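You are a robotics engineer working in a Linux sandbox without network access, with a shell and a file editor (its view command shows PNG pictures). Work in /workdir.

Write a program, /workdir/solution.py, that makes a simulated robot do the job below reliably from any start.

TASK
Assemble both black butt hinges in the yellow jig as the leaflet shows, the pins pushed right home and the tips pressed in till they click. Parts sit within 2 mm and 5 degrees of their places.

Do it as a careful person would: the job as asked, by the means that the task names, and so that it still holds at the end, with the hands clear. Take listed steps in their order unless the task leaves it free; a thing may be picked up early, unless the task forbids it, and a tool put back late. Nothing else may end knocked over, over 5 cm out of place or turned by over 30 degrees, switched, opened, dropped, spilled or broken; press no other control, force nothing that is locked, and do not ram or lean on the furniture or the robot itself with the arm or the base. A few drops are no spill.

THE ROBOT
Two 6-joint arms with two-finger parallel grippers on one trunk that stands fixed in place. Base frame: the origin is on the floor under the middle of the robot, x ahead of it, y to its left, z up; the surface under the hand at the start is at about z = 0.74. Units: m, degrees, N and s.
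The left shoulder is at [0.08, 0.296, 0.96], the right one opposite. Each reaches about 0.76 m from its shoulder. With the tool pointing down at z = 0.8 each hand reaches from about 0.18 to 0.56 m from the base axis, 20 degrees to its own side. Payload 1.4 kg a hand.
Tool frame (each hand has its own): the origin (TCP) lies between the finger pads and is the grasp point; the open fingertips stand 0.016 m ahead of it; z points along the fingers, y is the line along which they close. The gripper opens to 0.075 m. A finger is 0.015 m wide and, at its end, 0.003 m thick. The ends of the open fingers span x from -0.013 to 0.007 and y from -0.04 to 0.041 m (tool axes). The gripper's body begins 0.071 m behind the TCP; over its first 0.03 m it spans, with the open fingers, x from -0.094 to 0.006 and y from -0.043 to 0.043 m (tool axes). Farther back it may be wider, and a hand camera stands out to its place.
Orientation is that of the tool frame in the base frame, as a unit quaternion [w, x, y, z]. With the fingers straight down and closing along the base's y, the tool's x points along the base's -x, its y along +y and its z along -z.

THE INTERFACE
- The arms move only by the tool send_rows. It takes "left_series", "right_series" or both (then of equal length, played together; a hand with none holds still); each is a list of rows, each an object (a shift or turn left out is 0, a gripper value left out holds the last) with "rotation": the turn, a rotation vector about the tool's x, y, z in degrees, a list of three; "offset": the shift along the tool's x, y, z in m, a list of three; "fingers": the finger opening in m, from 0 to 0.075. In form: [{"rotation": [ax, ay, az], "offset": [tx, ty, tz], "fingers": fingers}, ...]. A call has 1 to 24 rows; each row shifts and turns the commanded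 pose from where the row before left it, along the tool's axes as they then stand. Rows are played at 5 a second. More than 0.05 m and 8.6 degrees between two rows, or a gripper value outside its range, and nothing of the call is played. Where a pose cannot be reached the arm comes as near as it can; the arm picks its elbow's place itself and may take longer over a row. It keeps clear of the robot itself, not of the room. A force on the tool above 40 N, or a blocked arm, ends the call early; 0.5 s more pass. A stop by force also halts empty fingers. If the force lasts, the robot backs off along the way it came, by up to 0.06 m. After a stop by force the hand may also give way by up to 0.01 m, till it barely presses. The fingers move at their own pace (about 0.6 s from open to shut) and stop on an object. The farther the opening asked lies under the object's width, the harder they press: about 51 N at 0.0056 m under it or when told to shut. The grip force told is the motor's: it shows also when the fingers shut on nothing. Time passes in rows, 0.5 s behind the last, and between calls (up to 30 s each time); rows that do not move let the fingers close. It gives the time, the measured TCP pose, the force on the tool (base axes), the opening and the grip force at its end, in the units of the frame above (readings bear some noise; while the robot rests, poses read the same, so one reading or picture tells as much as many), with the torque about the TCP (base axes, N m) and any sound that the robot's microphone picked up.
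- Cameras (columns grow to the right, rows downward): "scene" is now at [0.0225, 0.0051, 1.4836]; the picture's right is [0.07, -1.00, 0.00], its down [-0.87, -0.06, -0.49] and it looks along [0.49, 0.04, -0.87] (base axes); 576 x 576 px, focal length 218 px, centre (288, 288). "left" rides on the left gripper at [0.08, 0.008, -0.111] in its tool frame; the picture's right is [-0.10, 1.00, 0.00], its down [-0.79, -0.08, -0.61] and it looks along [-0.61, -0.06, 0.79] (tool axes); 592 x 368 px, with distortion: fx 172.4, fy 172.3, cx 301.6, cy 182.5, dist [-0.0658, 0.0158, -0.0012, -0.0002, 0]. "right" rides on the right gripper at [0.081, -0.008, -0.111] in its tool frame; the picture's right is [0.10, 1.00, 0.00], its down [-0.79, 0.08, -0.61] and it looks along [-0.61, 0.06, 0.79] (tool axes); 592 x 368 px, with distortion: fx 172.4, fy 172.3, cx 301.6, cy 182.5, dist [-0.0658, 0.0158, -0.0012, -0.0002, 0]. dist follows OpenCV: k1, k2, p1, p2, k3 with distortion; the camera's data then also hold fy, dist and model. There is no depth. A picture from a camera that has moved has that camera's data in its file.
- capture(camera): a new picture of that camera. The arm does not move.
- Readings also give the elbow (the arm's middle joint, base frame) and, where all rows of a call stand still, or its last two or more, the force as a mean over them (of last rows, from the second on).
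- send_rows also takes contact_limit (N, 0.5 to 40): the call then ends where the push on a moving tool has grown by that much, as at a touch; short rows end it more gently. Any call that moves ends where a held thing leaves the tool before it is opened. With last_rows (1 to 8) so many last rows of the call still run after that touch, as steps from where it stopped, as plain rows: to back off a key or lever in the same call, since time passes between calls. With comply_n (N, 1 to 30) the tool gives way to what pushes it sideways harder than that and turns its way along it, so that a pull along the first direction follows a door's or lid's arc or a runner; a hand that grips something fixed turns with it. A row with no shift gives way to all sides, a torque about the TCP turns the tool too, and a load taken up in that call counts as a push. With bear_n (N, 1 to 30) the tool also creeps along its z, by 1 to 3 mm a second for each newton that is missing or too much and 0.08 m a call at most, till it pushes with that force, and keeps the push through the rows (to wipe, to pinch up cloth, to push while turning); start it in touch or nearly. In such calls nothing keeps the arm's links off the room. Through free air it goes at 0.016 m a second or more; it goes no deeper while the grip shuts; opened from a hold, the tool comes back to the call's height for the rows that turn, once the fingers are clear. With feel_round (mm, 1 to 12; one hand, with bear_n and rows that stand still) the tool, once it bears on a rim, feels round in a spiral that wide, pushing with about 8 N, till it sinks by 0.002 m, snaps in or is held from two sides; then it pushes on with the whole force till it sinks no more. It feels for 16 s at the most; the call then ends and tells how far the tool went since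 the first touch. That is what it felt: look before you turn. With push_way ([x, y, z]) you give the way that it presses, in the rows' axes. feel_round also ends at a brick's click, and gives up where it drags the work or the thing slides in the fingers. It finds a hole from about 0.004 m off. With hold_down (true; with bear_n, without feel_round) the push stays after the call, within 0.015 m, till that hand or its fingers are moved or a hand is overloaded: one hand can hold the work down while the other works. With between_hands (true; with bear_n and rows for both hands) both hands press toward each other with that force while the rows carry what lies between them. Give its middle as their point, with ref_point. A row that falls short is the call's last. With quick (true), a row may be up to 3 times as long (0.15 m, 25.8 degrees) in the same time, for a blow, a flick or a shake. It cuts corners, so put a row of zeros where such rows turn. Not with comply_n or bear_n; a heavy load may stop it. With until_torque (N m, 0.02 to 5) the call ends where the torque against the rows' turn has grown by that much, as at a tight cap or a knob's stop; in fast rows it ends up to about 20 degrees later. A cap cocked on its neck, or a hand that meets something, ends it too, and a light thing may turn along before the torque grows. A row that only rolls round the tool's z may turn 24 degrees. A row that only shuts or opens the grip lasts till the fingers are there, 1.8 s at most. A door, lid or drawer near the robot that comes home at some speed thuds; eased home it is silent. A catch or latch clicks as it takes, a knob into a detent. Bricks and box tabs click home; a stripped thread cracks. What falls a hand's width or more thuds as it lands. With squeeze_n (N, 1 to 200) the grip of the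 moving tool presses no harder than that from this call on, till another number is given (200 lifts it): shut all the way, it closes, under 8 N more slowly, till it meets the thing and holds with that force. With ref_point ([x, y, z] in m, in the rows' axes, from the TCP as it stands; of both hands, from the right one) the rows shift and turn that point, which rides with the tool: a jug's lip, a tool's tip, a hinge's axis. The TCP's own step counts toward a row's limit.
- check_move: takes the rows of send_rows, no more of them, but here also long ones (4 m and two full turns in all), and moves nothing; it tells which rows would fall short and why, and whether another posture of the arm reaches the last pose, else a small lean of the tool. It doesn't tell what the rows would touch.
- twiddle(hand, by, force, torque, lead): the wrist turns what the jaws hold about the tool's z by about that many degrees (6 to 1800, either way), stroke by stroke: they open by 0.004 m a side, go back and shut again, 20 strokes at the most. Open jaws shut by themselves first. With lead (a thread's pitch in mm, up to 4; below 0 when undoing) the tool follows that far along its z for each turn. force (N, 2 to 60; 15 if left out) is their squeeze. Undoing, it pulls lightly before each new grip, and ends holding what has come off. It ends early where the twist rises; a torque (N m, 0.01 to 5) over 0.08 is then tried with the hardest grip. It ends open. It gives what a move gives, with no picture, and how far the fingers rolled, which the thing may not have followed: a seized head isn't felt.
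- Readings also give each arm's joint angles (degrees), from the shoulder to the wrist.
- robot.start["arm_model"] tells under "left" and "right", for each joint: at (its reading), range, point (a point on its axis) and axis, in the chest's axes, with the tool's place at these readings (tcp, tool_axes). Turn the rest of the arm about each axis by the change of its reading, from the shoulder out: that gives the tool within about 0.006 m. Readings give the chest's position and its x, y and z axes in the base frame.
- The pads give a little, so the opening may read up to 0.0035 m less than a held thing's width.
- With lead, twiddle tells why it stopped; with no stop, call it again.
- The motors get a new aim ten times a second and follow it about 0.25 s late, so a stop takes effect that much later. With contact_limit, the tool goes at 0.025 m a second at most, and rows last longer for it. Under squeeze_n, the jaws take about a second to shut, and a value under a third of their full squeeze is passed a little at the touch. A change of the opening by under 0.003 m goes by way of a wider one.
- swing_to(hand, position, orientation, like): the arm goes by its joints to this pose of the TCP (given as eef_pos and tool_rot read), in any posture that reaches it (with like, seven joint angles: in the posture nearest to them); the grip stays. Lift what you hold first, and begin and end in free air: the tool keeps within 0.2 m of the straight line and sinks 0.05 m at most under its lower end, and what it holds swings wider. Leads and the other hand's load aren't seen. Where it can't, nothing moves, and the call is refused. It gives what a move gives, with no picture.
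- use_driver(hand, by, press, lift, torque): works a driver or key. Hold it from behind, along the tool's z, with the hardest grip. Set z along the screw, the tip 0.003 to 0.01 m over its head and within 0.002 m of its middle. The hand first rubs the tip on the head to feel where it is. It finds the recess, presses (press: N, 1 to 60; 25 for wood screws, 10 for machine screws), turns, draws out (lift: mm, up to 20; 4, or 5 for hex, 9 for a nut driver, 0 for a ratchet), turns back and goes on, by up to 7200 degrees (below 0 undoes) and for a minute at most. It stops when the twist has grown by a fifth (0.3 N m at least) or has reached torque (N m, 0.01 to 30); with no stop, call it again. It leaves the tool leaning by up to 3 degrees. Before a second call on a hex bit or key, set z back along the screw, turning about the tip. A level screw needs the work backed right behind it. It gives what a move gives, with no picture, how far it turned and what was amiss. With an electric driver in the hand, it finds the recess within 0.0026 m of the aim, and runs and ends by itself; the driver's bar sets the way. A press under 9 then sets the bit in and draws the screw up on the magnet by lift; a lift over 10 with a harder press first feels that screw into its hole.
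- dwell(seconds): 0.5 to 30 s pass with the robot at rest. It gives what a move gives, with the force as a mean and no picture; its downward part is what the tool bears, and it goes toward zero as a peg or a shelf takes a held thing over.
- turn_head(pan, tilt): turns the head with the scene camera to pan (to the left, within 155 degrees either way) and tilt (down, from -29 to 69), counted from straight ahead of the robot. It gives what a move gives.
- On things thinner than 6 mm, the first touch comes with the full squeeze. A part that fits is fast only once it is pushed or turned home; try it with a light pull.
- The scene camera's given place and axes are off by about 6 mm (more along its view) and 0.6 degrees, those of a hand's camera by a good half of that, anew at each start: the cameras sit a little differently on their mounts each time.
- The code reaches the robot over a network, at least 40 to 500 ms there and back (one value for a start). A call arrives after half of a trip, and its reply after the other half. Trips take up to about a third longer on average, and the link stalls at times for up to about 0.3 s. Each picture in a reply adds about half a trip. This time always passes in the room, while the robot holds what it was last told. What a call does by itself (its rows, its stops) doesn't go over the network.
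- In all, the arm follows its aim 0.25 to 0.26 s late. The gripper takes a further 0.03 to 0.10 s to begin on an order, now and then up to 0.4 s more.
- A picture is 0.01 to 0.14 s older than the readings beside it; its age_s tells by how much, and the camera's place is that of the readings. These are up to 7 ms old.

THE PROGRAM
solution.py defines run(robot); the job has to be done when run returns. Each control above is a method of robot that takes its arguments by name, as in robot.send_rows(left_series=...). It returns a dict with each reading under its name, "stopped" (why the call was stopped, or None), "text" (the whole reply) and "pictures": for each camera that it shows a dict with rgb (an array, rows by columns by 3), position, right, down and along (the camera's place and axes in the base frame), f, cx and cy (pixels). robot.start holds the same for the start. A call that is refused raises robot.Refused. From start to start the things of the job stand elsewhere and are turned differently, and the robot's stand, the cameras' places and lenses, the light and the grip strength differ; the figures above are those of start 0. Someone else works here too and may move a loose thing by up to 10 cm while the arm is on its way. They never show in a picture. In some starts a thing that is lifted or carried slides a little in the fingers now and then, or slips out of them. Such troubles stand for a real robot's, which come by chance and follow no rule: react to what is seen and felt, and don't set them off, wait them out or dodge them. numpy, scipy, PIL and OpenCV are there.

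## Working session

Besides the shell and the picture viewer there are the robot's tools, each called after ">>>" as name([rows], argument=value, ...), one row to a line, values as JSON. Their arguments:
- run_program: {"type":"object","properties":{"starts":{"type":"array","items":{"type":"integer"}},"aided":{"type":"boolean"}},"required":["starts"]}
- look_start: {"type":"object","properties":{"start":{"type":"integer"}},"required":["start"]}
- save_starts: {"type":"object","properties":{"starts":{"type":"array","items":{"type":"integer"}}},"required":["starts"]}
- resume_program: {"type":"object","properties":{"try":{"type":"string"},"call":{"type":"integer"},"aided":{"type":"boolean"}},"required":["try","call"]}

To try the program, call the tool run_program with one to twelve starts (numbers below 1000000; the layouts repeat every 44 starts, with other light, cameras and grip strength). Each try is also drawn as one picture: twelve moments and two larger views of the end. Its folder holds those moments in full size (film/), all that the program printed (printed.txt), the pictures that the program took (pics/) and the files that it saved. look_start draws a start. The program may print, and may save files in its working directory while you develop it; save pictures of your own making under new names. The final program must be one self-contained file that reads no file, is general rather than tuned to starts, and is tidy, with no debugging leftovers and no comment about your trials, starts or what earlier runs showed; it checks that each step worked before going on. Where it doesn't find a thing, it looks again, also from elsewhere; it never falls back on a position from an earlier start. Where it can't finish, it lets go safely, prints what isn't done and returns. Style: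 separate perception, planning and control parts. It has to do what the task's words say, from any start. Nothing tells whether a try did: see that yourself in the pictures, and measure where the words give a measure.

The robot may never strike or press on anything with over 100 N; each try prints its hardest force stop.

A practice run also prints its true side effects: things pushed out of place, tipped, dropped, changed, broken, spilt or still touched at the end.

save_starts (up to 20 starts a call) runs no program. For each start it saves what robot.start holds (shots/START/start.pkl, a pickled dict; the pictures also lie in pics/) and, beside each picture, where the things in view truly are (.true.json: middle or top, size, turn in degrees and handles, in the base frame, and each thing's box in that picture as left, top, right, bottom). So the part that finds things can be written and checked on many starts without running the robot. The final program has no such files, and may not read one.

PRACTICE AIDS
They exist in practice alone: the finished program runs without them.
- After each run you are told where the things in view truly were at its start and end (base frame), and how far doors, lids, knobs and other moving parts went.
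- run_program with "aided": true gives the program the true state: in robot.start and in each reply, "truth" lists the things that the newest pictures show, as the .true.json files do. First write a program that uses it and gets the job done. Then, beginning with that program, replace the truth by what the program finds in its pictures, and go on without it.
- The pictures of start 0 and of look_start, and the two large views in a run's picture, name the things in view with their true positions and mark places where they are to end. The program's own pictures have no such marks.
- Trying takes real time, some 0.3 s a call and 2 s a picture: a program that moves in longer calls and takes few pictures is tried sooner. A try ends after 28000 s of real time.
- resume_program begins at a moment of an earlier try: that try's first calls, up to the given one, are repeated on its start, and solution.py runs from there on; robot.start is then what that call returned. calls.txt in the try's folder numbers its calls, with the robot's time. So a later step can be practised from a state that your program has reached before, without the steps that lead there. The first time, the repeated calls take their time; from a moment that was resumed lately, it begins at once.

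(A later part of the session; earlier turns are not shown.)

```bash
cd /workdir; cat src/d_fit.py
```

```text
# ======================================================================================
# Perception: fitting the camera's pose and the parts' poses to a picture
# ======================================================================================

class Unknown:
    """A body whose pose a fit may change, by a twist about a pivot with a known spread."""

    def __init__(self, body, root, pivot=None, held=False):
        self.body, self.root, self.held = body, root, held
        self.mean = body.pose
        self.pivot = body.pose[:3, 3] if pivot is None else pivot
        self.steps = np.zeros(6)

    def motion(self):
        twist = self.root @ self.steps
        return shifted(turned_about(pose(), self.pivot, twist[3:]), twist[:3])


def lying(body, shift=1.5, turn=1.5):
    """A thing at rest that may have moved by about so many mm and degrees; a tilted one may also sink or rock."""
    if body.pose[2, 2] > np.cos(1 * DEG):
        return Unknown(body, spread(np.array([shift, shift, 0.05]), np.array([0.03, 0.03, turn])))
    return Unknown(body, spread(np.array([shift, shift, 0.6 * shift]),
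                                np.array([turn, turn if body.name in LEAVES else 0.01, turn]), body.pose[:3, :3]),
                   body.centre())


def in_hand(part, tool, doubt):
    """A held part may have slid and swivelled between the pads."""
    across, along = tool[:3, 1], part.pose[:3, 1]
    axes = np.column_stack([across, along, np.cross(across, along)])
    pivot = part.pose[:3, 3] + along * ((apply(tool, (0, 0, 12 * MM)) - part.pose[:3, 3]) @ along)
    roll = 2.0 * doubt if part.name in LEAVES else 0.01
    return Unknown(part, spread(np.array([0.3, 1.2 * doubt, 1.2 * doubt]), np.array([2.0 * doubt, roll, 0.5]), axes),
                   pivot, held=True)


class View:
    """One picture, with the hand (or head) that took it."""

    def __init__(self, picture, carrier, mount, scene, unknowns):
        self.picture, self.carrier, self.mount = picture, carrier, mount
        self.scene = scene + [carrier.body]
        self.unknowns, self.outlines = unknowns, {}
        self.covariance = carrier.root @ carrier.root.T
        self.update()

    def update(self):
        carried = self.carrier.motion()
        self.carrier.body.pose = carried @ self.carrier.mean
        self.picture.pose = self.carrier.body.pose @ self.mount
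        for unknown in self.unknowns:
            unknown.body.pose = (carried if unknown.held else pose()) @ unknown.motion() @ unknown.mean

    def slopes(self, outline, unknown):
        """Pixels that the outline moves across itself for each step of an unknown."""
        pivot = apply(unknown.body.pose @ inverse(unknown.mean), unknown.pivot)
        slopes = outline.gradient(self.picture, pivot) @ unknown.root
        return -slopes if unknown is self.carrier else slopes

    def search(self, unknown, bodies):
        """Tries many poses of an unknown, so that the fit begins at the right edges."""
        outlines = [Outline(self.picture, body, self.scene, 4.0) for body in bodies]
        outlines = [outline for outline in outlines if len(outline.points)]
        if not outlines:
            return
        slopes = np.concatenate([self.slopes(outline, unknown) for outline in outlines])
        blur = np.percentile(np.linalg.norm(slopes, axis=1), 80)
        if blur < 0.8:
            return
        reach = int(min(4 * blur + 2, 45))
        response = np.concatenate([np.clip(outline.response(self.picture, reach)[1], 0, 0.5) * outline.weight[:, None]
                                   for outline in outlines]).astype(np.float32)
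        random = np.random.default_rng(len(slopes))
        mean, scatter = np.zeros(6), 1.5 * np.eye(6)
        for width in np.geomspace(np.clip(0.6 * blur, 1.2, 6), 1.2, 5):
            smooth = np.pad(cv2.GaussianBlur(response, (0, 0), sigmaX=width, sigmaY=0.01), ((0, 0), (1, 1)))
            trials = random.multivariate_normal(mean, scatter, 1500)
            cells = np.clip((2 * (trials @ slopes.T + reach) + 1.5).astype(int), 0, smooth.shape[1] - 1)
            scores = (smooth[np.arange(len(slopes)), cells].sum(axis=1)
                      - 0.1 * np.sum((trials + unknown.steps) ** 2, axis=1))
            best = trials[np.argsort(-scores)[:50]]
            mean, scatter = best.mean(axis=0), 1.5 * np.cov(best.T)
        unknown.steps = unknown.steps + best[0]
        self.update()

    def refine(self, bodies, reaches):
        """Least squares on the edges of the bodies, for the camera and all unknowns together."""
        unknowns = [self.carrier] + self.unknowns
        for reach in reaches:
            self.outlines = {body: Outline(self.picture, body, self.scene) for body in bodies}
            for outline in self.outlines.values():
                outline.match(self.picture, reach)
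            for _ in range(3):
                normal = np.eye(6 * len(unknowns))
                pull = -np.concatenate([unknown.steps for unknown in unknowns])
                for body, outline in self.outlines.items():
                    own = [unknown for unknown in unknowns if unknown.body is body]
                    moving = own if own and own[0].held else own + [self.carrier]
                    rows = np.hstack([self.slopes(outline, unknown) if unknown in moving
                                      else np.zeros((len(outline.points), 6)) for unknown in unknowns])
                    misses = outline.misses(self.picture)
                    weights = outline.weight * outline.clear / ((0.3 * reach) ** 2 + misses ** 2)
                    normal += rows.T @ (rows * weights[:, None])
                    pull += rows.T @ (weights * misses)
                for unknown, step in zip(unknowns, np.linalg.solve(normal, pull).reshape(-1, 6)):
                    unknown.steps = unknown.steps + step
                self.update()
            self.covariance = self.carrier.root @ np.linalg.inv(normal)[:6, :6] @ self.carrier.root.T

    def fit(self, anchors=()):
        """Finds the camera's true pose from bodies whose poses are known, and then the unknowns."""
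        if anchors:
            self.search(self.carrier, anchors)
            self.refine(anchors, (4, 3, 2))
        for unknown in self.unknowns:
            self.search(unknown, [unknown.body])
        self.refine([*anchors, *(unknown.body for unknown in self.unknowns)], (3, 2, 2))
        return self

    def with_part(self, body, shift, turn):
        """The view, its camera taken as known, with one more body fitted into it."""
        steady = Unknown(self.carrier.body, np.zeros((6, 6)))
        return View(self.picture, steady, self.mount, self.scene[:-1] + [body], [lying(body, shift, turn)]).fit()

    def support(self, body):
        return self.outlines[body].support(self.picture)

    def size(self, body):
        """How much of the body's outline the picture should show."""
        return self.outlines[body].weight.sum()


def with_point_seen(picture, pin, across):
    """A held pin's pose, swivelled about its head till its point lies where the shank ends in the picture."""
    head, across = apply(pin.pose, -HEAD_LENGTH / 2 * Y), across * np.sign(across @ pin.pose[:3, 0])
    poses = [turned_about(pin.pose, head, angle * across) for angle in np.arange(-8, 8.1, 0.25) * DEG]
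    ends = np.array([apply(place, PIN_LENGTH * Y) + 1.2 * MM * Z for place in poses])
    if ends[0, 2] > ends[-1, 2]:
        poses, ends = poses[::-1], ends[::-1]
    look = sample(picture.look, picture.project(ends)[None])[0] * [2, 1]
    change = np.linalg.norm(look[4:] - look[:-4], axis=1)
    peaks = np.flatnonzero((change[:-1] > 0.12) & (change[:-1] >= change[1:]))
    return poses[peaks[0] + 2] if len(peaks) else pin.pose


def head_gap(picture, seat, outward):
    """How far a pin's or tip's head stands out from its seat, told by the groove around it."""
    toward = unit(np.cross(np.cross(outward, picture.pose[:3, 3] - seat), outward))
    ring = np.array([rot(angle * outward) @ toward for angle in np.linspace(-35, 35, 11) * DEG]) * KNUCKLE_RADIUS
    along = np.arange(-1, 32, 0.25) * MM
    light, warmth = sample(appearance(picture.rgb),
                           picture.project(seat + along[:, None, None] * outward + ring)).mean(axis=1).T
    dip = np.minimum(light[:-12], light[12:]) - light[6:-6]
    dip[np.minimum(warmth[:-12], warmth[12:]) < 0.3] = 0
    if dip.max() < 0.01:
        raise Trouble("the head is not to be seen at the hinge's end")
    return along[6 + np.argmax(dip)] - GROOVE_DISTANCE


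def calibrate(mount, shots):
    """Where a camera truly sits on its hand, from the fingers' outline in (picture, gap) pairs."""
    shares = np.concatenate([k + (np.arange(count) + 0.5) / count for k, count in enumerate((16, 3, 2, 8, 12))])

    def outline(gap, ahead=0.0):
        one = np.stack([np.interp(shares + ahead, np.arange(6), column) for column in FINGER_OUTLINE.T], 1)
        return np.r_[one + gap / 2 * Y, (one + gap / 2 * Y) * [1, -1, 1]]

    shifts = np.array(list(itertools.product(np.arange(-12, 12.1, 1.2), repeat=3))) * MM
    scores = -0.05 * np.sum((shifts / (4 * MM)) ** 2, axis=1)
    for picture, gap in shots:
        picture.pose = mount
        light = np.log(picture.rgb + 10)
        edges = np.linalg.norm(np.dstack([cv2.Sobel(light, -1, *way) / 8 for way in ((1, 0), (0, 1))]), axis=2)
        edges = cv2.GaussianBlur(np.minimum(edges, 0.1), (0, 0), 0.8)
        scores = scores + sample(edges, picture.project(outline(gap) - shifts[:, None])).sum(axis=1)

    root = spread(3.5, 0.35)
    steps = np.linalg.solve(root, np.r_[shifts[np.argmax(scores)], 0, 0, 0])
    confirmed = []
    for reach in (3, 2, 2, 1.5, 1.5):
        normal, pull, confirmed = np.eye(6), -steps, []
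        for picture, gap in shots:
            picture.pose = twisted(mount, root @ steps)
            points = outline(gap)
            pixels = picture.project(points)
            across = unit(picture.project(outline(gap, 0.01)) - pixels)[:, ::-1] * [1, -1]
            offsets = np.arange(-reach - 0.75, reach + 0.8, 0.25)
            light = np.log(np.maximum(profiles(picture.rgb, pixels, across, offsets), 0) + 10)
            contrast, offsets = np.linalg.norm(light[:, 6:] - light[:, :-6], axis=2), offsets[3:-3]
            best = np.argmax(np.minimum(contrast, 0.3 + 0.05 * contrast) * np.exp(-0.5 * (offsets / reach) ** 2), axis=1)
            misses = offsets[best] + edge_offsets(picture.rgb, pixels + across * offsets[best, None], across)
            clear = np.clip((contrast[np.arange(len(best)), best] - 0.08) / 0.2, 0, 1)
            rows = -edge_slopes(picture, points, across, picture.pose[:3, 3]) @ root
            weights = clear / ((0.25 * reach) ** 2 + misses ** 2)
            normal += rows.T @ (rows * weights[:, None])
            pull = pull + rows.T @ (weights * misses)
            confirmed.append(clear * (np.abs(misses) < 0.6))
        steps = steps + np.linalg.solve(normal, pull)
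    if np.max(confirmed, axis=0).mean() < 0.6:
        raise Trouble("a hand camera does not show its fingers clearly")
    return twisted(mount, root @ steps)


# ======================================================================================
# Perception: searching a picture for a kind of thing
# ======================================================================================

def ramp(value, low, high):
    return np.clip((value - low) / (high - low), 0, 1)


def evidence(picture, paint):
    """For each pixel, how much it looks like the paint."""
    light, warmth = picture.look[..., 0], picture.look[..., 1]
    if paint == WOOD:
        return ramp(warmth, 0.1, 0.22) * ramp(warmth, 0.6, 0.5)
    if paint == BLACK:
        around = cv2.morphologyEx(cv2.medianBlur(light, 5), cv2.MORPH_CLOSE, np.ones((91, 91), np.uint8))
        return ramp(around - light, 0.03, 0.1) * ramp(warmth, 0.2, 0.08)
    return ramp(warmth, 0.42, 0.55)


def top_view(shape, turn, cell, size):
    image = np.zeros((size, size), np.uint8)
    for solid in shape:
        corners = (solid.corners @ rot(turn * Z).T)[:, :2] / cell + size // 2
        cv2.fillConvexPoly(image, cv2.convexHull(np.round(16 * corners[:, ::-1]).astype(np.int32)), 255, cv2.LINE_AA, 4)
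    return image.astype(np.float32) / 255


def likely_places(picture, field, shape, level, middle, span, turns, cell, count):
    """Poses at which the shape, seen from above, covers the most evidence and has the least around it."""
    steps = np.arange(-span, span, cell)
    grid = np.stack(np.broadcast_arrays(middle[0] + steps[:, None], middle[1] + steps, level), -1)
    pixels = picture.project(grid)
    flat = sample(field.astype(np.float32), pixels) * picture.shows(pixels, 0)
    extent = np.abs(np.concatenate([solid.corners for solid in shape])[:, :2]).max(axis=0)
    size = 2 * int(np.linalg.norm(extent) / cell) + 11
    scores = []
    for turn in turns:
        inside = top_view(shape, turn, cell, size)
        ring = cv2.dilate(inside, np.ones((7, 7), np.uint8)) - inside
        scores.append(cv2.filter2D(flat, -1, inside / inside.sum() - 0.7 * ring / ring.sum(),
                                   borderType=cv2.BORDER_CONSTANT))
    scores, best_turn = np.max(scores, axis=0), np.argmax(scores, axis=0)
    places = []
    for _ in range(count):
        at = np.unravel_index(np.argmax(scores), scores.shape)
        if scores[at] < 0.2:
            break
        places.append(pose(grid[at], rot(turns[best_turn[at]] * Z)))
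        scores[np.linalg.norm(grid - grid[at], axis=-1) < 12 * MM] = 0
    return places


def find_fixtures(picture):
    """The jig and the three holders, from a picture of the head camera."""
    fixtures = {}
    head = Unknown(Body("head", [], picture.pose), np.zeros((6, 6)))
    rows, columns = np.indices(picture.rgb.shape[:2])
    ground = picture.on_level(np.c_[columns.ravel(), rows.ravel()], TABLE_Z + 7 * MM)
    free = np.ones(rows.shape, bool)
    for name, paint in ((JIG, YELLOW), (TRAY, WOOD), (PIN_RACK, WOOD), (TIP_RACK, WOOD)):
        found = []
        for place in likely_places(picture, evidence(picture, paint) * free, SHAPES[name][:1], TABLE_Z + 10 * MM,
                                   (0.4, 0.0), 0.7, np.arange(-30, 31, 5) * DEG, 4 * MM, 3):
            body = body_of(name, shifted(place, -10 * MM * Z))
            view = View(picture, head, pose(), [*fixtures.values(), body], [lying(body, 6, 3)]).fit()
            found.append((view.support(body), body))
        support, body = max(found, key=lambda pair: pair[0], default=(0, None))
        if support < 0.4:
            raise Trouble(f"the {name} is not to be seen")
        fixtures[name] = body
        free &= (body.distances(ground) > 25 * MM).reshape(free.shape)
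    return fixtures


def resting_choices(picture, guess, scene):
    """The ways in which a part can rest so that the picture shows it where the guess lies."""
    seen, choices = picture.project(guess.centre()), []
    for level in TABLE_Z + np.array([22, 5, 13, 30, 38]) * MM:
        body = rested(guess.name, shifted(guess.pose, picture.on_level(seen, level)[0] - guess.centre()), scene)
        if abs(body.centre()[2] - level) < 6 * MM:
            body.pose = shifted(body.pose, picture.on_level(seen, body.centre()[2])[0] - body.centre())
            if all(np.abs(body.corners() - other.corners()).max() > 3 * MM for other in choices):
                choices.append(body)
    return choices


def fit_resting(view, body):
    """Fits a part to the picture, lets it come to rest there and fits it again; yields each result with its merit."""
    for shift, turn in ((3.5, 4), (1.5, 2)):
        trial = view.with_part(body, shift, turn * (3 if body.name == TIP else 1))
        if trial.support(body) < 0.4:
            return
        if trial.support(body) > 0.6:
            yield trial.size(body) * (trial.support(body) - 0.5), body
        body = rested(body.name, body.pose, view.scene[:-1])


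def find_parts(view, names, middle):
    """The loose parts of these kinds that a registered picture from above shows."""
    picture = view.picture
    rows, columns = np.mgrid[1:picture.size[1]:3, 1:picture.size[0]:3]
    paints = cast(picture.pose[:3, 3], picture.rays(np.c_[columns.ravel(), rows.ravel()]), view.scene)[1]
    paints = cv2.resize(paints.reshape(rows.shape).astype(np.uint8), tuple(picture.size), interpolation=cv2.INTER_NEAREST)
    found = []
    for name in names:
        paint = SHAPES[name][0].paint
        alike = np.isin(paints, (HIDDEN, BLACK) if paint == BLACK else (HIDDEN, YELLOW, BRASS)).astype(np.uint8)
        field = evidence(picture, paint) * (1 - cv2.dilate(alike, np.ones((3, 3), np.uint8)))
        for place in likely_places(picture, field, SHAPES[name], TABLE_Z + 20 * MM, middle, 0.22,
                                   np.arange(0, 360, 6) * DEG, 2 * MM, 6):
            for body in resting_choices(picture, body_of(name, place), view.scene[:-1]):
                found += fit_resting(view, body)
    parts = []
    for _, body in sorted(found, key=lambda pair: -pair[0]):
        seen = picture.project(np.array([apply(body.pose, solid.centre) for solid in body.shape]))
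        if np.all(cast(picture.pose[:3, 3], picture.rays(seen), parts)[1] == TABLE):
            parts.append(body)
    return parts
```

```bash
cd /workdir; cat src/e_plan.py src/f_control.py
```

```text
# ======================================================================================
# Planning: the arm's kinematics and its errors
# ======================================================================================

class Kinematics:
    """The six moving joints of one arm, from the robot's own arm model."""

    def __init__(self, start, side):
        model = start["arm_model"][side]
        self.moving = [i for i, (low, high) in enumerate(model["range"]) if high > low]
        chest = pose(start["chest position"], np.array(start["chest axes"]).T)
        self.home = np.radians(model["at"])[self.moving]
        self.limits = np.radians(model["range"])[self.moving]
        self.points = apply(chest, np.array(model["point"])[self.moving])
        self.axes = unit(np.array(model["axis"])[self.moving]) @ chest[:3, :3].T
        self.tool = chest @ pose(model["tcp"], Rotation.from_matrix(np.array(model["tool_axes"]).T).as_matrix())

    def forward(self, angles):
        """The tool's pose, and its twist for each joint's turn."""
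        turn, shift = np.eye(3), np.zeros(3)
        axes, points = np.empty((6, 3)), np.empty((6, 3))
        for i in range(6):
            axes[i], points[i] = turn @ self.axes[i], turn @ self.points[i] + shift
            turn = turn @ rot(self.axes[i] * (angles[i] - self.home[i]))
            shift = points[i] - turn @ self.points[i]
        tool = pose(shift, turn) @ self.tool
        return tool, np.vstack([np.cross(axes, tool[:3, 3] - points).T, axes.T])

    def solve(self, goal, angles):
        """Joint angles for a pose, sought from the given ones; None where it is out of reach."""
        scale = np.array([1, 1, 1, 0.2, 0.2, 0.2])
        for _ in range(25):
            tool, jacobian = self.forward(angles)
            miss = np.r_[goal[:3, 3] - tool[:3, 3], cv2.Rodrigues(goal[:3, :3] @ tool[:3, :3].T)[0].ravel()] * scale
            if np.linalg.norm(miss) < 3e-5:
                return angles
            jacobian = jacobian * scale[:, None]
            step = np.linalg.solve(jacobian.T @ jacobian + 2e-5 * np.eye(6), jacobian.T @ miss)
            angles = np.clip(angles + step * min(1, 0.4 / np.abs(step).max()), *self.limits.T)
        return None

    def strain(self, goal):
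        """Zero for a pose in easy reach, one or more near a joint's end, infinite out of reach."""
        angles = self.solve(goal, np.radians([0, 35, 80, 45, 90, 0]))
        if angles is None:
            return np.inf
        room = np.minimum(angles - self.limits[:, 0], self.limits[:, 1] - angles)
        if angles[2] > np.pi / 2:
            room[2] += 40 * DEG
        return float(np.sum(np.maximum((np.radians([16, 16, 65, 16, 16, 14]) - room)
                                       / np.radians([8, 8, 22, 8, 8, 6]), 0) ** 2))


class ArmError:
    """Learns from the pictures how the true tool pose differs from the reading (a Gaussian process).

    The difference is a sum of joint offsets, the joints' play, an error common to the whole
    table, and a rest that changes slowly with the posture.
    """

    OFFSETS = np.radians([1.2, 1.2, 1.2, 2.0, 2.0, 3.0])
    PLAY = np.radians([0.2, 0.1, 0.1, 0.15, 0.25, 0.3])
    COMMON = spread(np.array([7, 7, 2]), np.array([0.3, 0.3, 1.0])) ** 2
    REST = spread(3, 0.7) ** 2

    def __init__(self, kinematics):
        self.kinematics, self.states, self.errors, self.noises = kinematics, [], [], []
        self.precision = np.zeros((0, 0))

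    def state(self, angles, travel):
        return angles, travel, self.kinematics.forward(angles)[1]

    def kernel(self, a, b):
        joints = self.OFFSETS ** 2 + self.PLAY ** 2 * np.exp(-np.abs(a[1] - b[1]) / (0.5 * DEG))
        near = np.exp(-0.5 * np.sum((a[0] - b[0]) ** 2) / (25 * DEG) ** 2)
        return (a[2] * joints) @ b[2].T + self.COMMON + near * self.REST

    def learn(self, angles, travel, error, covariance):
        self.states.append(self.state(angles, travel))
        self.errors.append(error)
        self.noises.append(covariance + spread(0.1, 0.05) ** 2)
        self.precision = np.linalg.inv(np.block([[self.kernel(a, b) + (noise if a is b else 0) for b in self.states]
                                                 for a, noise in zip(self.states, self.noises)]))

    def predict(self, angles, travel):
        """The expected error and its covariance."""
        here = self.state(angles, travel)
        if not self.states:
            return np.zeros(6), self.kernel(here, here)
        cross = np.hstack([self.kernel(here, state) for state in self.states])
        gain = cross @ self.precision
        return gain @ np.concatenate(self.errors), self.kernel(here, here) - gain @ cross.T


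# ======================================================================================
# Planning: grips and viewpoints
# ======================================================================================

DOWN = np.diag([-1.0, 1.0, -1.0])


def astride(side, lean, slant):
    """The tool's axes for fingers that close across a hinge's axis, with the camera outward.

    The fingers lean away from the robot, about that axis, and slant toward the robot's middle;
    both lengthen the reach.
    """
    return rot(-lean * Y) @ rot(-side * slant * X) @ rot(-side * np.pi / 2 * Z) @ DOWN


def grip_on(side, along, depth, lean, slant):
    """The tool's pose in a part's axes: the pads meet the axis at y = along and reach depth beyond it."""
    axes = astride(side, 0, slant)
    pad = (FINGER_OUTLINE * [1, 0, 1] @ axes.T)[:, 1:]
    lowest = np.argmin(pad[:, 1])
    level = pad[lowest, 1] + depth
    ends = [np.interp(level, edge[:, 1], edge[:, 0]) for edge in (pad[lowest::-1], pad[lowest:])]
    return pose(axes=rot(-lean * Y)) @ pose((0, along - np.mean(ends), -level), axes)


def handles(name, side):
    """Where a part can be held, best first: the place along its axis, and the greatest depth."""
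    if name in LEAVES:
        return [(side * k * KNUCKLE_PITCH, 5.5 * MM) for k in ((0, 2, -2) if name == LEAF3 else (1, -1))]
    return np.array([(-8, 9), (-7.5, 4.5)] if name == PIN else [(11.5, 9), (9.5, 4.5)]) * MM


def grip_for(name, side, handle, lean, slant):
    """Leaves are held by a knuckle, as deep as the plate allows; pins and tips by the head."""
    along, depth = handle
    if name in LEAVES:
        rise = np.sin(lean) * (1 if name == LEAF3 else -1)
        room = KNUCKLE_RADIUS - PLATE_THICKNESS + min(KNUCKLE_RADIUS * rise, (KNUCKLE_RADIUS + 2.8 * MM) * rise)
        depth = min(room / np.cos(lean), depth)
    return grip_on(side, along, depth, lean, slant)


STRADDLE = 22 * MM          # the fingers' opening on the way to and from a part
HAND_POINTS = np.concatenate([zoom(solid.corners.reshape(2, 2, 2, 3), (5, 3, 1, 1), order=1).reshape(-1, 3) for solid in
                              hand_shape(STRADDLE) + [box((55, 105), (-25, 25), (-135, -90), HIDDEN)]])


def has_room(tool, obstacles):
    points = apply(tool, HAND_POINTS)
    return points[:, 2].min() > TABLE_Z and all(body.distances(points).min() > -0.7 * MM for body in obstacles)


def tipped(seat, angle):
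    """A two-knuckle leaf's pose with its outer edge on the seat and its knuckles raised."""
    edge = apply(seat, SHAPES[LEAF2][0].corners.min(axis=0))
    return turned_about(seat, edge, -angle * seat[:3, 1])


def transfer_cost(name, slant, first, second):
    """How awkward it is to take a part with one lean and to bring it with another."""
    turn, cost = second - first, (first ** 2 + second ** 2) / (60 * DEG) ** 2
    if name == LEAF3:
        return np.inf if turn else cost + (slant / (45 * DEG)) ** 2 + ((first - 12 * DEG) / (22 * DEG)) ** 4
    if name == LEAF2:
        return np.inf if turn < 0 else (cost + (slant / (35 * DEG)) ** 2 + (max(first, 0) / (9 * DEG)) ** 4
                                        + (turn / (16 * DEG)) ** 2)
    return cost + ((slant - 28 * DEG) / (20 * DEG)) ** 2


def plan_transfer(kinematics, sides, part, seat, obstacles):
    """The grip for taking a part, and the part's pose for bringing it to a seat; None where there is none.

    A pin or tip may be turned about its axis on the way, and a two-knuckle leaf may arrive
    tipped, where the seat needs a greater lean than the grip can have.
    """
    leans = np.arange(-16, 36, 4) * DEG
    for side in sides:
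        for handle in handles(part.name, side):
            plans = []
            for slant in np.arange(0, 41, 5) * DEG:
                grips = [grip_for(part.name, side, handle, lean, slant) for lean in leans]
                taking = [kinematics.strain(part.pose @ grip) for grip in grips]
                bringing = [kinematics.strain(seat @ grip) for grip in grips]
                for first, second in itertools.product(range(len(leans)), repeat=2):
                    cost = taking[first] + bringing[second] + transfer_cost(part.name, slant, leans[first], leans[second])
                    if cost < 12:
                        plans.append((cost, grips[first], leans[second] - leans[first]))
            for _, grip, turn in sorted(plans, key=lambda plan: plan[0]):
                arrival = tipped(seat, turn) if part.name == LEAF2 else seat @ pose(axes=rot(-turn * Y))
                if has_room(part.pose @ grip, obstacles) and has_room(arrival @ grip, obstacles):
                    return grip, arrival
    return None


def easiest(kinematics, choices):
    """Of (cost, pose) pairs, the pose with the least cost and strain together."""
    cost, tool = min(((cost + kinematics.strain(tool), tool) for cost, tool in choices), key=lambda pair: pair[0])
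    if cost > 12:
        raise Trouble("a place is out of the arm's reach")
    return tool


LEANS = np.arange(0, 41, 5) * DEG


def overhead(kinematics, point, distance):
    """A tool pose from which the hand's camera looks down on a point, with the fingers beyond it."""
    bearing = np.arctan2(*(point - kinematics.points[0])[1::-1])
    return easiest(kinematics, ((lean, pose(point, rot(bearing * Z) @ rot(-lean * Y) @ DOWN)
                                 @ pose((-0.045, 0, 0.11 - distance))) for lean in LEANS))


def close_view(kinematics, side, seat, distance):
    """A tool pose from which the hand's camera looks along a hinge and down on a seat."""
    return easiest(kinematics, (((lean / (45 * DEG)) ** 2 + (slant / (40 * DEG)) ** 2,
                                 seat @ pose(axes=astride(side, lean, slant)) @ pose((-0.05, 0, 0.11 - distance)))
                                for lean, slant in itertools.product(LEANS, repeat=2)))


def plan_push(kinematics, side, seat):
    """The tool's pose with the fingers' slanted edges against a head that is home, and where they touch."""
    def against(lean, slant):
        upper, lower = FINGER_OUTLINE[:2] * [1, 0, 1] @ astride(side, 0, slant).T
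        touch = lower + (upper - lower) * 5 * MM / (upper - lower)[2]
        return seat @ pose(axes=rot(-lean * Y)) @ pose(side * HEAD_LENGTH * Y - touch, astride(side, 0, slant))

    tool = easiest(kinematics, (((lean / (45 * DEG)) ** 2 + ((slant - 32 * DEG) / (15 * DEG)) ** 2, against(lean, slant))
                                for lean, slant in itertools.product(LEANS, LEANS[3:])))
    return tool, apply(inverse(tool) @ seat, side * HEAD_LENGTH * Y)


# ======================================================================================
# Control: one arm
# ======================================================================================

OPEN = 0.075
JOINT_STIFFNESS = np.array([80, 80, 80, 10, 10, 10])      # N m per radian


class Arm:
    """Moves are given in true poses; the arm turns them into commands for its soft joints."""

    def __init__(self, robot, name):
        self.robot, self.name, self.side = robot, name, 1 if name == "left" else -1
        self.kinematics = Kinematics(robot.start, name)
        self.error = ArmError(self.kinematics)
        self.angles, self.travel = self.kinematics.home, np.zeros(6)
        self.note(robot.start)
        self.command = self.reading
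        self.mount = None           # the camera's pose in the tool frame
        self.held = None            # the part in the fingers
        self.hold = None            # its pose in the tool frame
        self.clicks = 0             # how many snaps were heard during this arm's moves

    def note(self, reply):
        w, x, y, z = reply[f"{self.name}_tool_rot"]
        self.reading = pose(reply[f"{self.name}_eef_pos"], Rotation.from_quat([x, y, z, w]).as_matrix())
        angles = np.radians(reply[f"{self.name}_joint angles"])[self.kinematics.moving]
        self.travel = self.travel + np.abs(angles - self.angles)
        self.angles, self.reply = angles, reply
        self.gap = reply[f"{self.name}_finger_gap"]
        self.force = np.array(reply[f"{self.name}_force"])

    @property
    def tool(self):
        """The best guess of the true tool pose."""
        return twisted(self.reading, self.error.predict(self.angles, self.travel)[0])

    def reading_at(self, goal):
        """What the arm would read at a true pose."""
        reading, angles = twisted(goal, twist_between(self.tool, self.reading)), self.angles
        for _ in range(2):
            angles = self.kinematics.solve(reading, angles)
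            if angles is None:
                raise Trouble(f"a pose is out of the {self.name} arm's reach")
            travel = self.travel + np.abs(angles - self.angles)
            reading = twisted(goal, -self.error.predict(angles, travel)[0])
        return reading

    def call(self, control, **arguments):
        try:
            self.note(getattr(self.robot, control)(**arguments))
        except self.robot.Refused as refusal:
            self.command = self.reading
            raise Trouble(f"the {self.name} arm refused a move: {refusal}") from refusal
        self.clicks += any(sound in str(self.reply.get("heard")) for sound in ("snap", "click"))
        if self.reply["stopped"]:
            self.command = self.reading
            raise Trouble(f"the {self.name} arm {self.reply['stopped']}")

    def capture(self):
        return Picture(self.robot.capture(camera=self.name)["pictures"][self.name])

    def swing(self, goal):
        x, y, z, w = Rotation.from_matrix(goal[:3, :3]).as_quat()
        self.call("swing_to", hand=self.name, position=goal[:3, 3].tolist(), orientation=[float(v) for v in (w, x, y, z)])
        self.command = goal

    def play(self, commands, step=25 * MM, fingers=None):
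        """Leads the command along straight lines, by at most step a row."""
        rows = []
        for command in commands:
            twist = twist_between(self.command, command)
            count = int(max(np.linalg.norm(twist[:3]) / step, np.linalg.norm(twist[3:]) / (7 * DEG))) + 1
            for _ in range(count):
                following = twisted(self.command, twist / count)
                change, self.command = inverse(self.command) @ following, following
                rows.append({"offset": change[:3, 3].tolist(), "rotation": (rot_vector(change[:3, :3]) / DEG).tolist()})
        if fingers is not None:
            rows[0]["fingers"] = float(fingers)
        for first in range(0, len(rows), 24):
            self.call("send_rows", **{f"{self.name}_series": rows[first:first + 24]})

    def move(self, *goals, **options):
        """Goes through true poses; the command keeps its present lead over the reading."""
        lead = twist_between(self.reading, self.command)
        self.play([twisted(self.reading_at(goal), lead) for goal in goals], **options)

    def settle(self, goal, within=1.0, tries=5, point=(0, 0, 0)):
        """Corrects the command till a point of the tool rests within so many mm of its true goal."""
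        lead = twist_between(self.reading, self.command)
        for _ in range(tries):
            if np.linalg.norm((twist_between(self.reading, self.command) - lead)[:3]) > 14 * MM:
                self.play([twisted(self.reading, lead)], step=5 * MM)
                raise Trouble(f"something is in the {self.name} hand's way")
            tool = self.tool
            miss = twist_between(tool, goal)
            if (np.all(np.abs(apply(goal, point) - apply(tool, point)) < np.multiply(within, MM))
                    and np.abs(miss[3:]).max() < max(np.min(within), 0.8) * DEG):
                return True
            self.play([twisted(self.command, 0.7 * miss)], step=5 * MM)
        return False

    def reach(self, goal, within=1.0, tries=5, point=(0, 0, 0), **options):
        self.move(goal, **options)
        return self.settle(goal, within, tries, point)

    def fingers(self, gap):
        self.play([self.command], fingers=gap)

    def short(self, goal, way):
        """How far the tool still has to go along a way."""
        return (goal[:3, 3] - self.tool[:3, 3]) @ way

    def feed(self, goal, way, till, slack, steer):
        """Follows a line to till short of its goal; False where the tool falls behind by the slack."""
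        lag = 0.0
        while (short := self.short(goal, way)) > till:
            stride = min(slack / 3, short - till + 1.5 * MM)
            aside = twist_between(self.tool, shifted(goal, -short * way))
            self.play([twisted(self.command, steer * aside + np.r_[stride * way, 0, 0, 0])], step=3 * MM)
            lag += stride - (short - self.short(goal, way))
            if lag > slack:
                return False
        return True

    def push(self, force, point):
        """Leads the command on, so that the joints exert that much more force at a point of the tool."""
        tool, jacobian = self.kinematics.forward(self.angles)
        torques = jacobian.T @ np.r_[force, np.cross(tool[:3, :3] @ point, force)]
        angles = self.kinematics.solve(self.command, self.angles)
        if angles is None:
            raise Trouble(f"the {self.name} arm cannot push any harder there")
        before, after = (self.kinematics.forward(angles + share * torques / JOINT_STIFFNESS)[0] for share in (0, 1))
        self.play([twisted(self.command, twist_between(before, after))], step=5 * MM)
```

```bash
cd /workdir; sed -n 1,420p src/g_job.py
```

```text
# ======================================================================================
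# The job: what lies where
# ======================================================================================

ORDER = (LEAF3, LEAF2, PIN, TIP)
ATTEMPTS = 7
CLEAR_Z = TABLE_Z + 52 * MM         # nothing on the table but the leaflet stands this high
HOME_GAP = 0.9 * MM                 # a head that is home stands out by less than this


class Hinge:
    """A nest of the jig, the parts that were put in, and the names of those found to sit well."""

    def __init__(self, label, place):
        self.label, self.place, self.parts, self.checked = label, place, {}, set()

    def seat(self, name):
        """Where a part belongs; pin and tip go by the three-knuckle leaf as it lies."""
        if name in LEAVES:
            return self.place
        return self.parts[LEAF3].pose @ pose((-1 if name == PIN else 1) * HINGE_HALF_LENGTH * Y)


class Bench:
    """What is known of the table, kept up to date from the pictures."""

    def __init__(self, fixtures):
        self.fixtures, self.loose = fixtures, []
        self.lost = {}              # for a kind of part, where one of them went astray
        self.hinges = [Hinge(label, fixtures[JIG].pose @ pose(nest)) for label, nest in zip(("far", "near"), NESTS)]
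        self.leaflet = Body("leaflet", LEAFLET_SPACE, fixtures[JIG].pose)

    def scene(self):
        return [*self.fixtures.values(), *self.loose, *(part for hinge in self.hinges for part in hinge.parts.values())]

    def obstacles(self, part):
        return [self.leaflet, *(body for body in self.scene() if body is not part)]

    def slots(self, name):
        return [self.fixtures[HOLDERS[name]].pose @ pose(np.array(slot) * MM) for slot in SLOTS[name]]

    def in_slot(self, part):
        return any(np.abs(part.corners() - part.at(slot).corners()).max() < 25 * MM for slot in self.slots(part.name))

    def free_slot(self, part):
        others = [other.centre() for other in self.loose if other is not part]
        return max(self.slots(part.name), key=lambda slot: min(
            [np.linalg.norm(part.at(slot).centre() - other) for other in others], default=1))

    def give_up(self, hinge, name):
        """A part is not in its place after all, and has to be looked for."""
        self.lost[name] = hinge.parts.pop(name).centre()
        hinge.checked.discard(name)

    def look(self, arm, unknowns=()):
        """Takes a picture, and finds in it the tool's true pose, the held part's and those of the unknowns."""
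        picture, tool = arm.capture(), arm.tool
        root = np.linalg.cholesky(arm.error.predict(arm.angles, arm.travel)[1] + spread(0.7, 0.4) ** 2)
        anchor = min(self.fixtures.values(), key=lambda body: body.distances(tool[None, :3, 3])[0])
        held = [arm.held] if arm.held else []
        scene = [body for body in self.scene() if np.linalg.norm(body.pose[:3, 3] - tool[:3, 3]) < 0.42] + held
        hand, views = Body("hand", hand_shape(arm.gap, 1.0), tool), []
        for doubt in (1, 2, 3.5):
            moving = [copy.copy(unknown) for unknown in unknowns]
            for part in held:
                part.pose = tool @ arm.hold
                moving.append(in_hand(part, tool, doubt))
            view = View(picture, Unknown(hand.at(tool), doubt * root), arm.mount, scene, moving).fit([anchor])
            anchored = view.support(anchor) if view.size(anchor) > 20 else 1
            holding = view.support(arm.held) if arm.held else 1
            if anchored > 0.45:
                views.append((2 * anchored + holding - 0.05 * doubt, view))
            if anchored > 0.62 and holding > 0.75:
                break
        if not views:
            raise Trouble(f"the {anchor.name} is not where the {arm.name} camera should see it")
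        view = max(views, key=lambda pair: pair[0])[1]
        view.update()
        tool = view.carrier.body.pose
        arm.error.learn(arm.angles, arm.travel, twist_between(arm.reading, tool), view.covariance)
        if arm.held and view.support(arm.held) > 0.45:
            arm.hold = inverse(tool) @ arm.held.pose
        return view

    def survey(self, arm, name, point):
        """Looks down on a spot, renews the list of the loose parts around it, and gives those of that kind."""
        names = LEAVES if name in LEAVES else (name,)
        point = np.array([min(point[0], self.fixtures[JIG].pose[0, 3] + 30 * MM), point[1], TABLE_Z + 22 * MM])
        travel(arm, overhead(arm.kinematics, point, 0.24), fingers=OPEN)
        self.loose = [part for part in self.loose
                      if part.name not in names or np.abs(part.centre() - point).max() > 0.26]
        found = [part for part in find_parts(self.look(arm), names, point)
                 if self.leaflet.distances(part.centre()[None])[0] > -20 * MM]
        self.loose += found
        return [part for part in found if part.name == name]


def raised(arm, tool):
    """The pose lifted, where needed, till the fingers and what they hold clear all on the table."""
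    points = apply(tool, np.concatenate([solid.corners for solid in hand_shape(arm.gap)[:4]]))
    if arm.held:
        points = np.r_[points, arm.held.at(tool @ arm.hold).corners()]
    return shifted(tool, max(CLEAR_Z - points[:, 2].min(), 0) * Z)


def travel(arm, goal, **options):
    """Goes up, then across to over the goal."""
    above = raised(arm, arm.tool)
    if above[2, 3] > arm.tool[2, 3] + 4 * MM:
        arm.reach(above, within=5, step=12 * MM)
    arm.reach(raised(arm, goal), within=4, **options)


def backed(tool, distance):
    return tool @ pose(-distance * Z)


# ======================================================================================
# The job: finding, taking and putting down
# ======================================================================================

def sightings(bench, arm, name):
    """Yields loose parts of a kind, looking from one spot after another; one that went astray comes first."""
    holder = bench.fixtures[HOLDERS[name]].pose[:3, 3]
    around = np.array([(0, 0, 0), (-0.03, 0.09, 0), (-0.03, -0.09, 0), (-0.12, 0, 0), (0.08, 0, 0)])
    left = sum(name not in hinge.parts for hinge in bench.hinges)
    spots = [(spot, False) for spot in holder + around]
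    if name in bench.lost:
        spots = [(spot, True) for spot in bench.lost[name] + around] + spots
    for spot, strays_only in spots:
        try:
            parts = bench.survey(arm, name, spot)
        except Trouble as trouble:
            print(f"{name}: {trouble}")
            continue
        if strays_only and len(parts) < left:
            parts = [part for part in parts if not bench.in_slot(part)]
        yield from sorted(parts, key=lambda part: (bench.in_slot(part),
                                                   np.linalg.norm(part.centre() - bench.fixtures[JIG].pose[:3, 3])))


def fetch(bench, arm, name, seat):
    """Takes a part for a seat, and gives the pose in which it is to arrive.

    A part that cannot be gripped as the seat needs is first laid in a slot of its holder.
    """
    for _ in range(3):
        for part in sightings(bench, arm, name):
            obstacles = bench.obstacles(part)
            if plan := plan_transfer(arm.kinematics, [arm.side], part, seat, obstacles):
                take(bench, arm, part, plan[0])
                return plan[1]
            if plan := plan_transfer(arm.kinematics, [arm.side, -arm.side], part, bench.free_slot(part), obstacles):
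                take(bench, arm, part, plan[0])
                put_down(bench, arm, plan[1])
                break
            print(f"{name}: no grip reaches the one at {part.centre().round(3)}")
        else:
            break
    raise Trouble(f"no {name} can be taken")


def take(bench, arm, part, grip):
    """Grips a loose part and lifts it."""
    bench.lost[part.name] = part.centre()
    travel(arm, backed(part.pose @ grip, 22 * MM), fingers=STRADDLE)
    for distance, slack, within in ((22, 3.0, 2.0), (4, 1.0, 1.3), (0, 1.0, (1.5, 1.2, 0.6))):
        if bench.look(arm, [lying(part, slack, slack)]).support(part) < 0.4:
            raise Trouble(f"the {part.name} is not where it was")
        arm.reach(backed(part.pose @ grip, distance * MM), within, tries=6, step=8 * MM)
    arm.fingers(0.0)
    if not 8 * MM < arm.gap < 15 * MM:
        raise Trouble(f"the fingers did not close on the {part.name}")
    hold = inverse(arm.tool) @ part.pose
    hold[1, 3] = 0
    hold[:3, :3] = rot(np.cross(hold[:3, 1], unit(hold[:3, 1] * [1, 0, 1]))) @ hold[:3, :3]
    bench.loose.remove(part)
    del bench.lost[part.name]
    arm.held, arm.hold = part, hold
    arm.reach(raised(arm, arm.tool), within=5, step=10 * MM)
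    bench.look(arm)


def let_go(arm):
    """Opens the fingers and draws them back along their own length."""
    arm.held = None
    arm.fingers(STRADDLE)
    arm.reach(backed(arm.tool, 22 * MM), within=4, step=8 * MM)


def put_down(bench, arm, place):
    """Lays the held part in a slot of its holder."""
    for height in (30 * MM, 10 * MM):
        travel(arm, shifted(place, height * Z) @ inverse(arm.hold))
        bench.look(arm)
        arm.reach(shifted(place, 10 * MM * Z) @ inverse(arm.hold), step=8 * MM)
    arm.feed(place @ inverse(arm.hold), -Z, 0.5 * MM, 12 * MM, 0.4)
    arm.held.pose = place
    bench.loose.append(arm.held)
    let_go(arm)


def free_hand(bench, arm):
    """After a trouble: puts back what the hand still holds, or notes where it was lost."""
    try:
        if arm.held and arm.gap > 1.5 * MM:
            put_down(bench, arm, bench.free_slot(arm.held))
    except Trouble as trouble:
        print(f"putting back: {trouble}")
    try:
        if arm.held:
            bench.lost[arm.held.name] = arm.held.at(arm.tool @ arm.hold).centre()
            if arm.gap > 1.5 * MM:
                arm.feed(shifted(arm.tool, (TABLE_Z - arm.tool[2, 3]) * Z), -Z, 20 * MM, 15 * MM, 0.2)
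        let_go(arm)
    except Trouble as trouble:
        print(f"letting go: {trouble}")
    arm.held = None


# ======================================================================================
# The job: putting the parts in
# ======================================================================================

LEAF_OFFSETS = [(0, 0, 0), (0, 0, 0), (0, 1.2, 0), (0, -1.2, 0), (-1.2, 0, 0), (1.2, 0, 0)]
BORE_OFFSETS = [(0, 0, 0), (0, 0, 0), (0, 0, -1.5), (0, 0, 1.5), (1.3, 0, 0), (-1.3, 0, 0), (0, 0, -3), (0, 0, 3)]


def sight(bench, arm):
    """Finds how the held part now lies in the fingers, and the fingers before the jig."""
    view, part = bench.look(arm), arm.held
    if view.support(part) < 0.45:
        raise Trouble(f"the {part.name} has shifted in the fingers")
    if part.name == PIN:
        tool = view.carrier.body.pose
        arm.hold = inverse(tool) @ with_point_seen(view.picture, part, tool[:3, 1])


def approaches(bench, arm, arrival, way, clear, offsets, point=(0, 0, 0)):
    """Lines the held part up, clear short of its arrival, once for each offset; yields the tool's goal."""
    def tool_for(aim, short):
        return shifted(aim, -short * way) @ inverse(arm.hold)

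    travel(arm, tool_for(arrival, clear + 8 * MM))
    sight(bench, arm)
    for offset in offsets:
        aim = shifted(arrival, np.array(offset) * MM)
        arm.reach(tool_for(aim, clear + 5 * MM), within=1.5, step=6 * MM)
        sight(bench, arm)
        arm.reach(tool_for(aim, clear + 1 * MM), within=1 + np.abs(way), step=4 * MM)
        sight(bench, arm)
        arm.settle(tool_for(aim, clear), within=0.6 + np.abs(way), tries=10, point=apply(arm.hold, point))
        yield tool_for(aim, 0)
    raise Trouble(f"the {arm.held.name} does not go into its place")


def lay_leaf(bench, arm, hinge, arrival):
    leaf = arm.held
    off_the_wall = hinge.place[:3, 0] * (-0.6 * MM if leaf.name == LEAF3 else 0)
    for goal in approaches(bench, arm, shifted(arrival, off_the_wall), -Z, 15 * MM, LEAF_OFFSETS):
        arm.feed(goal, -Z, 0.5 * MM, 12 * MM, 0.4)
        if arm.short(goal, -Z) < 2 * MM:
            break
    leaf.pose, hinge.parts[leaf.name] = hinge.place, leaf
    let_go(arm)


def insert_pin(bench, arm, hinge, arrival):
    pin, way = arm.held, arrival[:3, 1]
    for goal in approaches(bench, arm, arrival, way, PIN_LENGTH + 2 * MM, BORE_OFFSETS, PIN_LENGTH * Y):
        if arm.feed(goal, way, PIN_LENGTH - 9 * MM, 13 * MM, 0.5):
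            break
    try:
        slide_in(arm, goal, way)
    except Trouble:
        if arm.gap > 1.5 * MM:
            hinge.checked -= set(LEAVES)
            arm.reach(shifted(goal, -(PIN_LENGTH + 10 * MM) * way), within=5, step=6 * MM)
        if arm.gap > 1.5 * MM or arm.short(goal, way) > PIN_LENGTH - 20 * MM:
            raise
    pin.pose, hinge.parts[PIN] = shifted(arrival, -(arm.short(goal, way) + 3 * MM) * way), pin
    let_go(arm)


def slide_in(arm, goal, way):
    """Feeds the pin through the knuckles, easing it a little each time that it binds."""
    for nudge in ((0, 0, 0), (0, 0, -3), (3, 0, 3), (-6, 0, 0), (3, 0, 3), (0, 0, -3)):
        arm.play([shifted(arm.command, np.array(nudge) * MM)])
        if arm.feed(goal, way, 9 * MM, 20 * MM, 0.2):
            return
        arm.play([shifted(arm.command, -20 * MM * way)], step=5 * MM)
    raise Trouble("the pin jams in the knuckles")


def insert_tip(bench, arm, hinge, arrival):
    tip, way, clicks = arm.held, -arrival[:3, 1], arm.clicks
    for goal in approaches(bench, arm, arrival, way, STEM_LENGTH + 3 * MM, BORE_OFFSETS, -STEM_LENGTH * Y):
        arm.feed(goal, way, 2 * MM, 9 * MM, 0.5)
        press(arm, way, arm.hold[:3, 3], 18, lambda: arm.clicks > clicks)
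        if arm.clicks > clicks:
            break
    tip.pose, hinge.parts[TIP] = shifted(arrival, -1 * MM * way), tip
    let_go(arm)


def press(arm, way, point, force, done):
    """Raises the push step by step up to the force, or till it is done, and takes it back; tells whether it was."""
    start = arm.command
    for _ in range(round(force / 3)):
        if done():
            break
        arm.push(3 * way, point)
    outcome = done()
    arm.play([start], step=8 * MM)
    return outcome


def push_home(bench, arm, hinge, name):
    """Pushes a pin or tip home with the edges of the nearly shut fingers, till it is seen to be."""
    part = hinge.parts[name]
    for force in (6, 12, 15):
        seat = hinge.seat(name)
        way = -arm.side * seat[:3, 1]
        goal, touch = plan_push(arm.kinematics, arm.side, seat)
        out = max((seat[:3, 3] - part.pose[:3, 3]) @ way, 0)
        travel(arm, shifted(goal, -(out + 9 * MM) * way), fingers=3 * MM)
        bench.look(arm)
        arm.reach(shifted(goal, -(out + 8 * MM) * way), within=(1, 2, 1.5), step=8 * MM)
        arm.feed(goal, way, -3 * MM, 9 * MM + out / 4, 0.6)
        nothing_there = press(arm, way, touch, force, lambda: arm.short(goal, way) < -(11 + force / 2) * MM)
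        arm.reach(shifted(goal, -(out + 7 * MM) * way), within=4, step=8 * MM)
        if nothing_there:
            bench.give_up(hinge, name)
            raise Trouble(f"the {name} is no longer in the hinge")
        if head_is_home(bench, arm, hinge, name):
            return
    raise Trouble(f"the {name} stays short of home")


# ======================================================================================
# The job: the checks
# ======================================================================================

def check_leaves(bench, arm, hinge):
    """Looks whether the leaves lie flat in the nest, from a second place if they do not seem to."""
    doubtful = [hinge.parts[name] for name in LEAVES if name in hinge.parts]
    for distance, shift in ((0.16, 0), (0.14, 25 * MM)):
        travel(arm, close_view(arm.kinematics, arm.side, hinge.place @ pose(shift * Y), distance), fingers=OPEN)
        view = bench.look(arm, [Unknown(leaf, spread(np.array([2, 1.5, 1.2]), np.array([1.5, 3, 1.5])))
                                for leaf in doubtful])
        for leaf in list(doubtful):
            off = np.abs(leaf.corners() - leaf.at(hinge.place).corners()).max(axis=0)
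            aside = np.clip(leaf.pose[:3, 3] - hinge.place[:3, 3], -1.2 * MM, 1.2 * MM) * [1, 0.6, 0]
            if view.support(leaf) > 0.6 and np.all(off < np.array([2.2, 2.0, 2.3]) * MM):
                doubtful.remove(leaf)
                hinge.checked.add(leaf.name)
            leaf.pose = shifted(hinge.place, aside)
        if not doubtful:
            return
    for leaf in doubtful:
        bench.give_up(hinge, leaf.name)
    raise Trouble(f"the {doubtful[0].name} does not lie flat in its nest")


def head_is_home(bench, arm, hinge, name):
    """Measures how far the head of a pin or tip stands out from the knuckle."""
    part, leaf = hinge.parts[name], hinge.parts[LEAF3]
    part.pose = hinge.seat(name)
    travel(arm, close_view(arm.kinematics, arm.side, part.pose, 0.135), fingers=OPEN)
    view = bench.look(arm, [lying(leaf, 0.7, 0.1)])
    seat = hinge.seat(name)
    outward = arm.side * seat[:3, 1]
    gap = head_gap(view.picture, seat[:3, 3], outward)
    part.pose = shifted(seat, max(gap, 0) * outward)
    return gap < HOME_GAP


# ======================================================================================
# The job: the order of the steps
# ======================================================================================

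class Hands:
    """The left hand serves the leaves and tips, the right the pins; only one is at the jig at a time."""

    def __init__(self, bench, left, right):
        self.bench, self.left, self.right, self.busy = bench, left, right, None

    def for_part(self, name):
        arm = self.right if name == PIN else self.left
        if self.busy is not arm:
            self.stand_by()
        self.busy = arm
        return arm

    def stand_by(self):
        if self.busy:
            rack = self.bench.fixtures[PIN_RACK if self.busy is self.right else TIP_RACK]
            travel(self.busy, overhead(self.busy.kinematics, rack.pose[:3, 3] + 22 * MM * Z, 0.24), fingers=OPEN)
        self.busy = None


def do_step(bench, arm, hinge, name):
    if name not in hinge.parts:
        arrival = fetch(bench, arm, name, hinge.seat(name))
        {PIN: insert_pin, TIP: insert_tip}.get(name, lay_leaf)(bench, arm, hinge, arrival)
    if name in LEAVES:
        check_leaves(bench, arm, hinge)
    else:
        push_home(bench, arm, hinge, name)
        hinge.checked.add(name)


def assemble(bench, hands, hinge):
    """Does the hinge's open steps in the leaflet's order, each till its check passes."""
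    failures = dict.fromkeys(ORDER, 0)
    while name := next((name for name in ORDER if name not in hinge.checked), None):
        if failures[name] == ATTEMPTS:
            return
```

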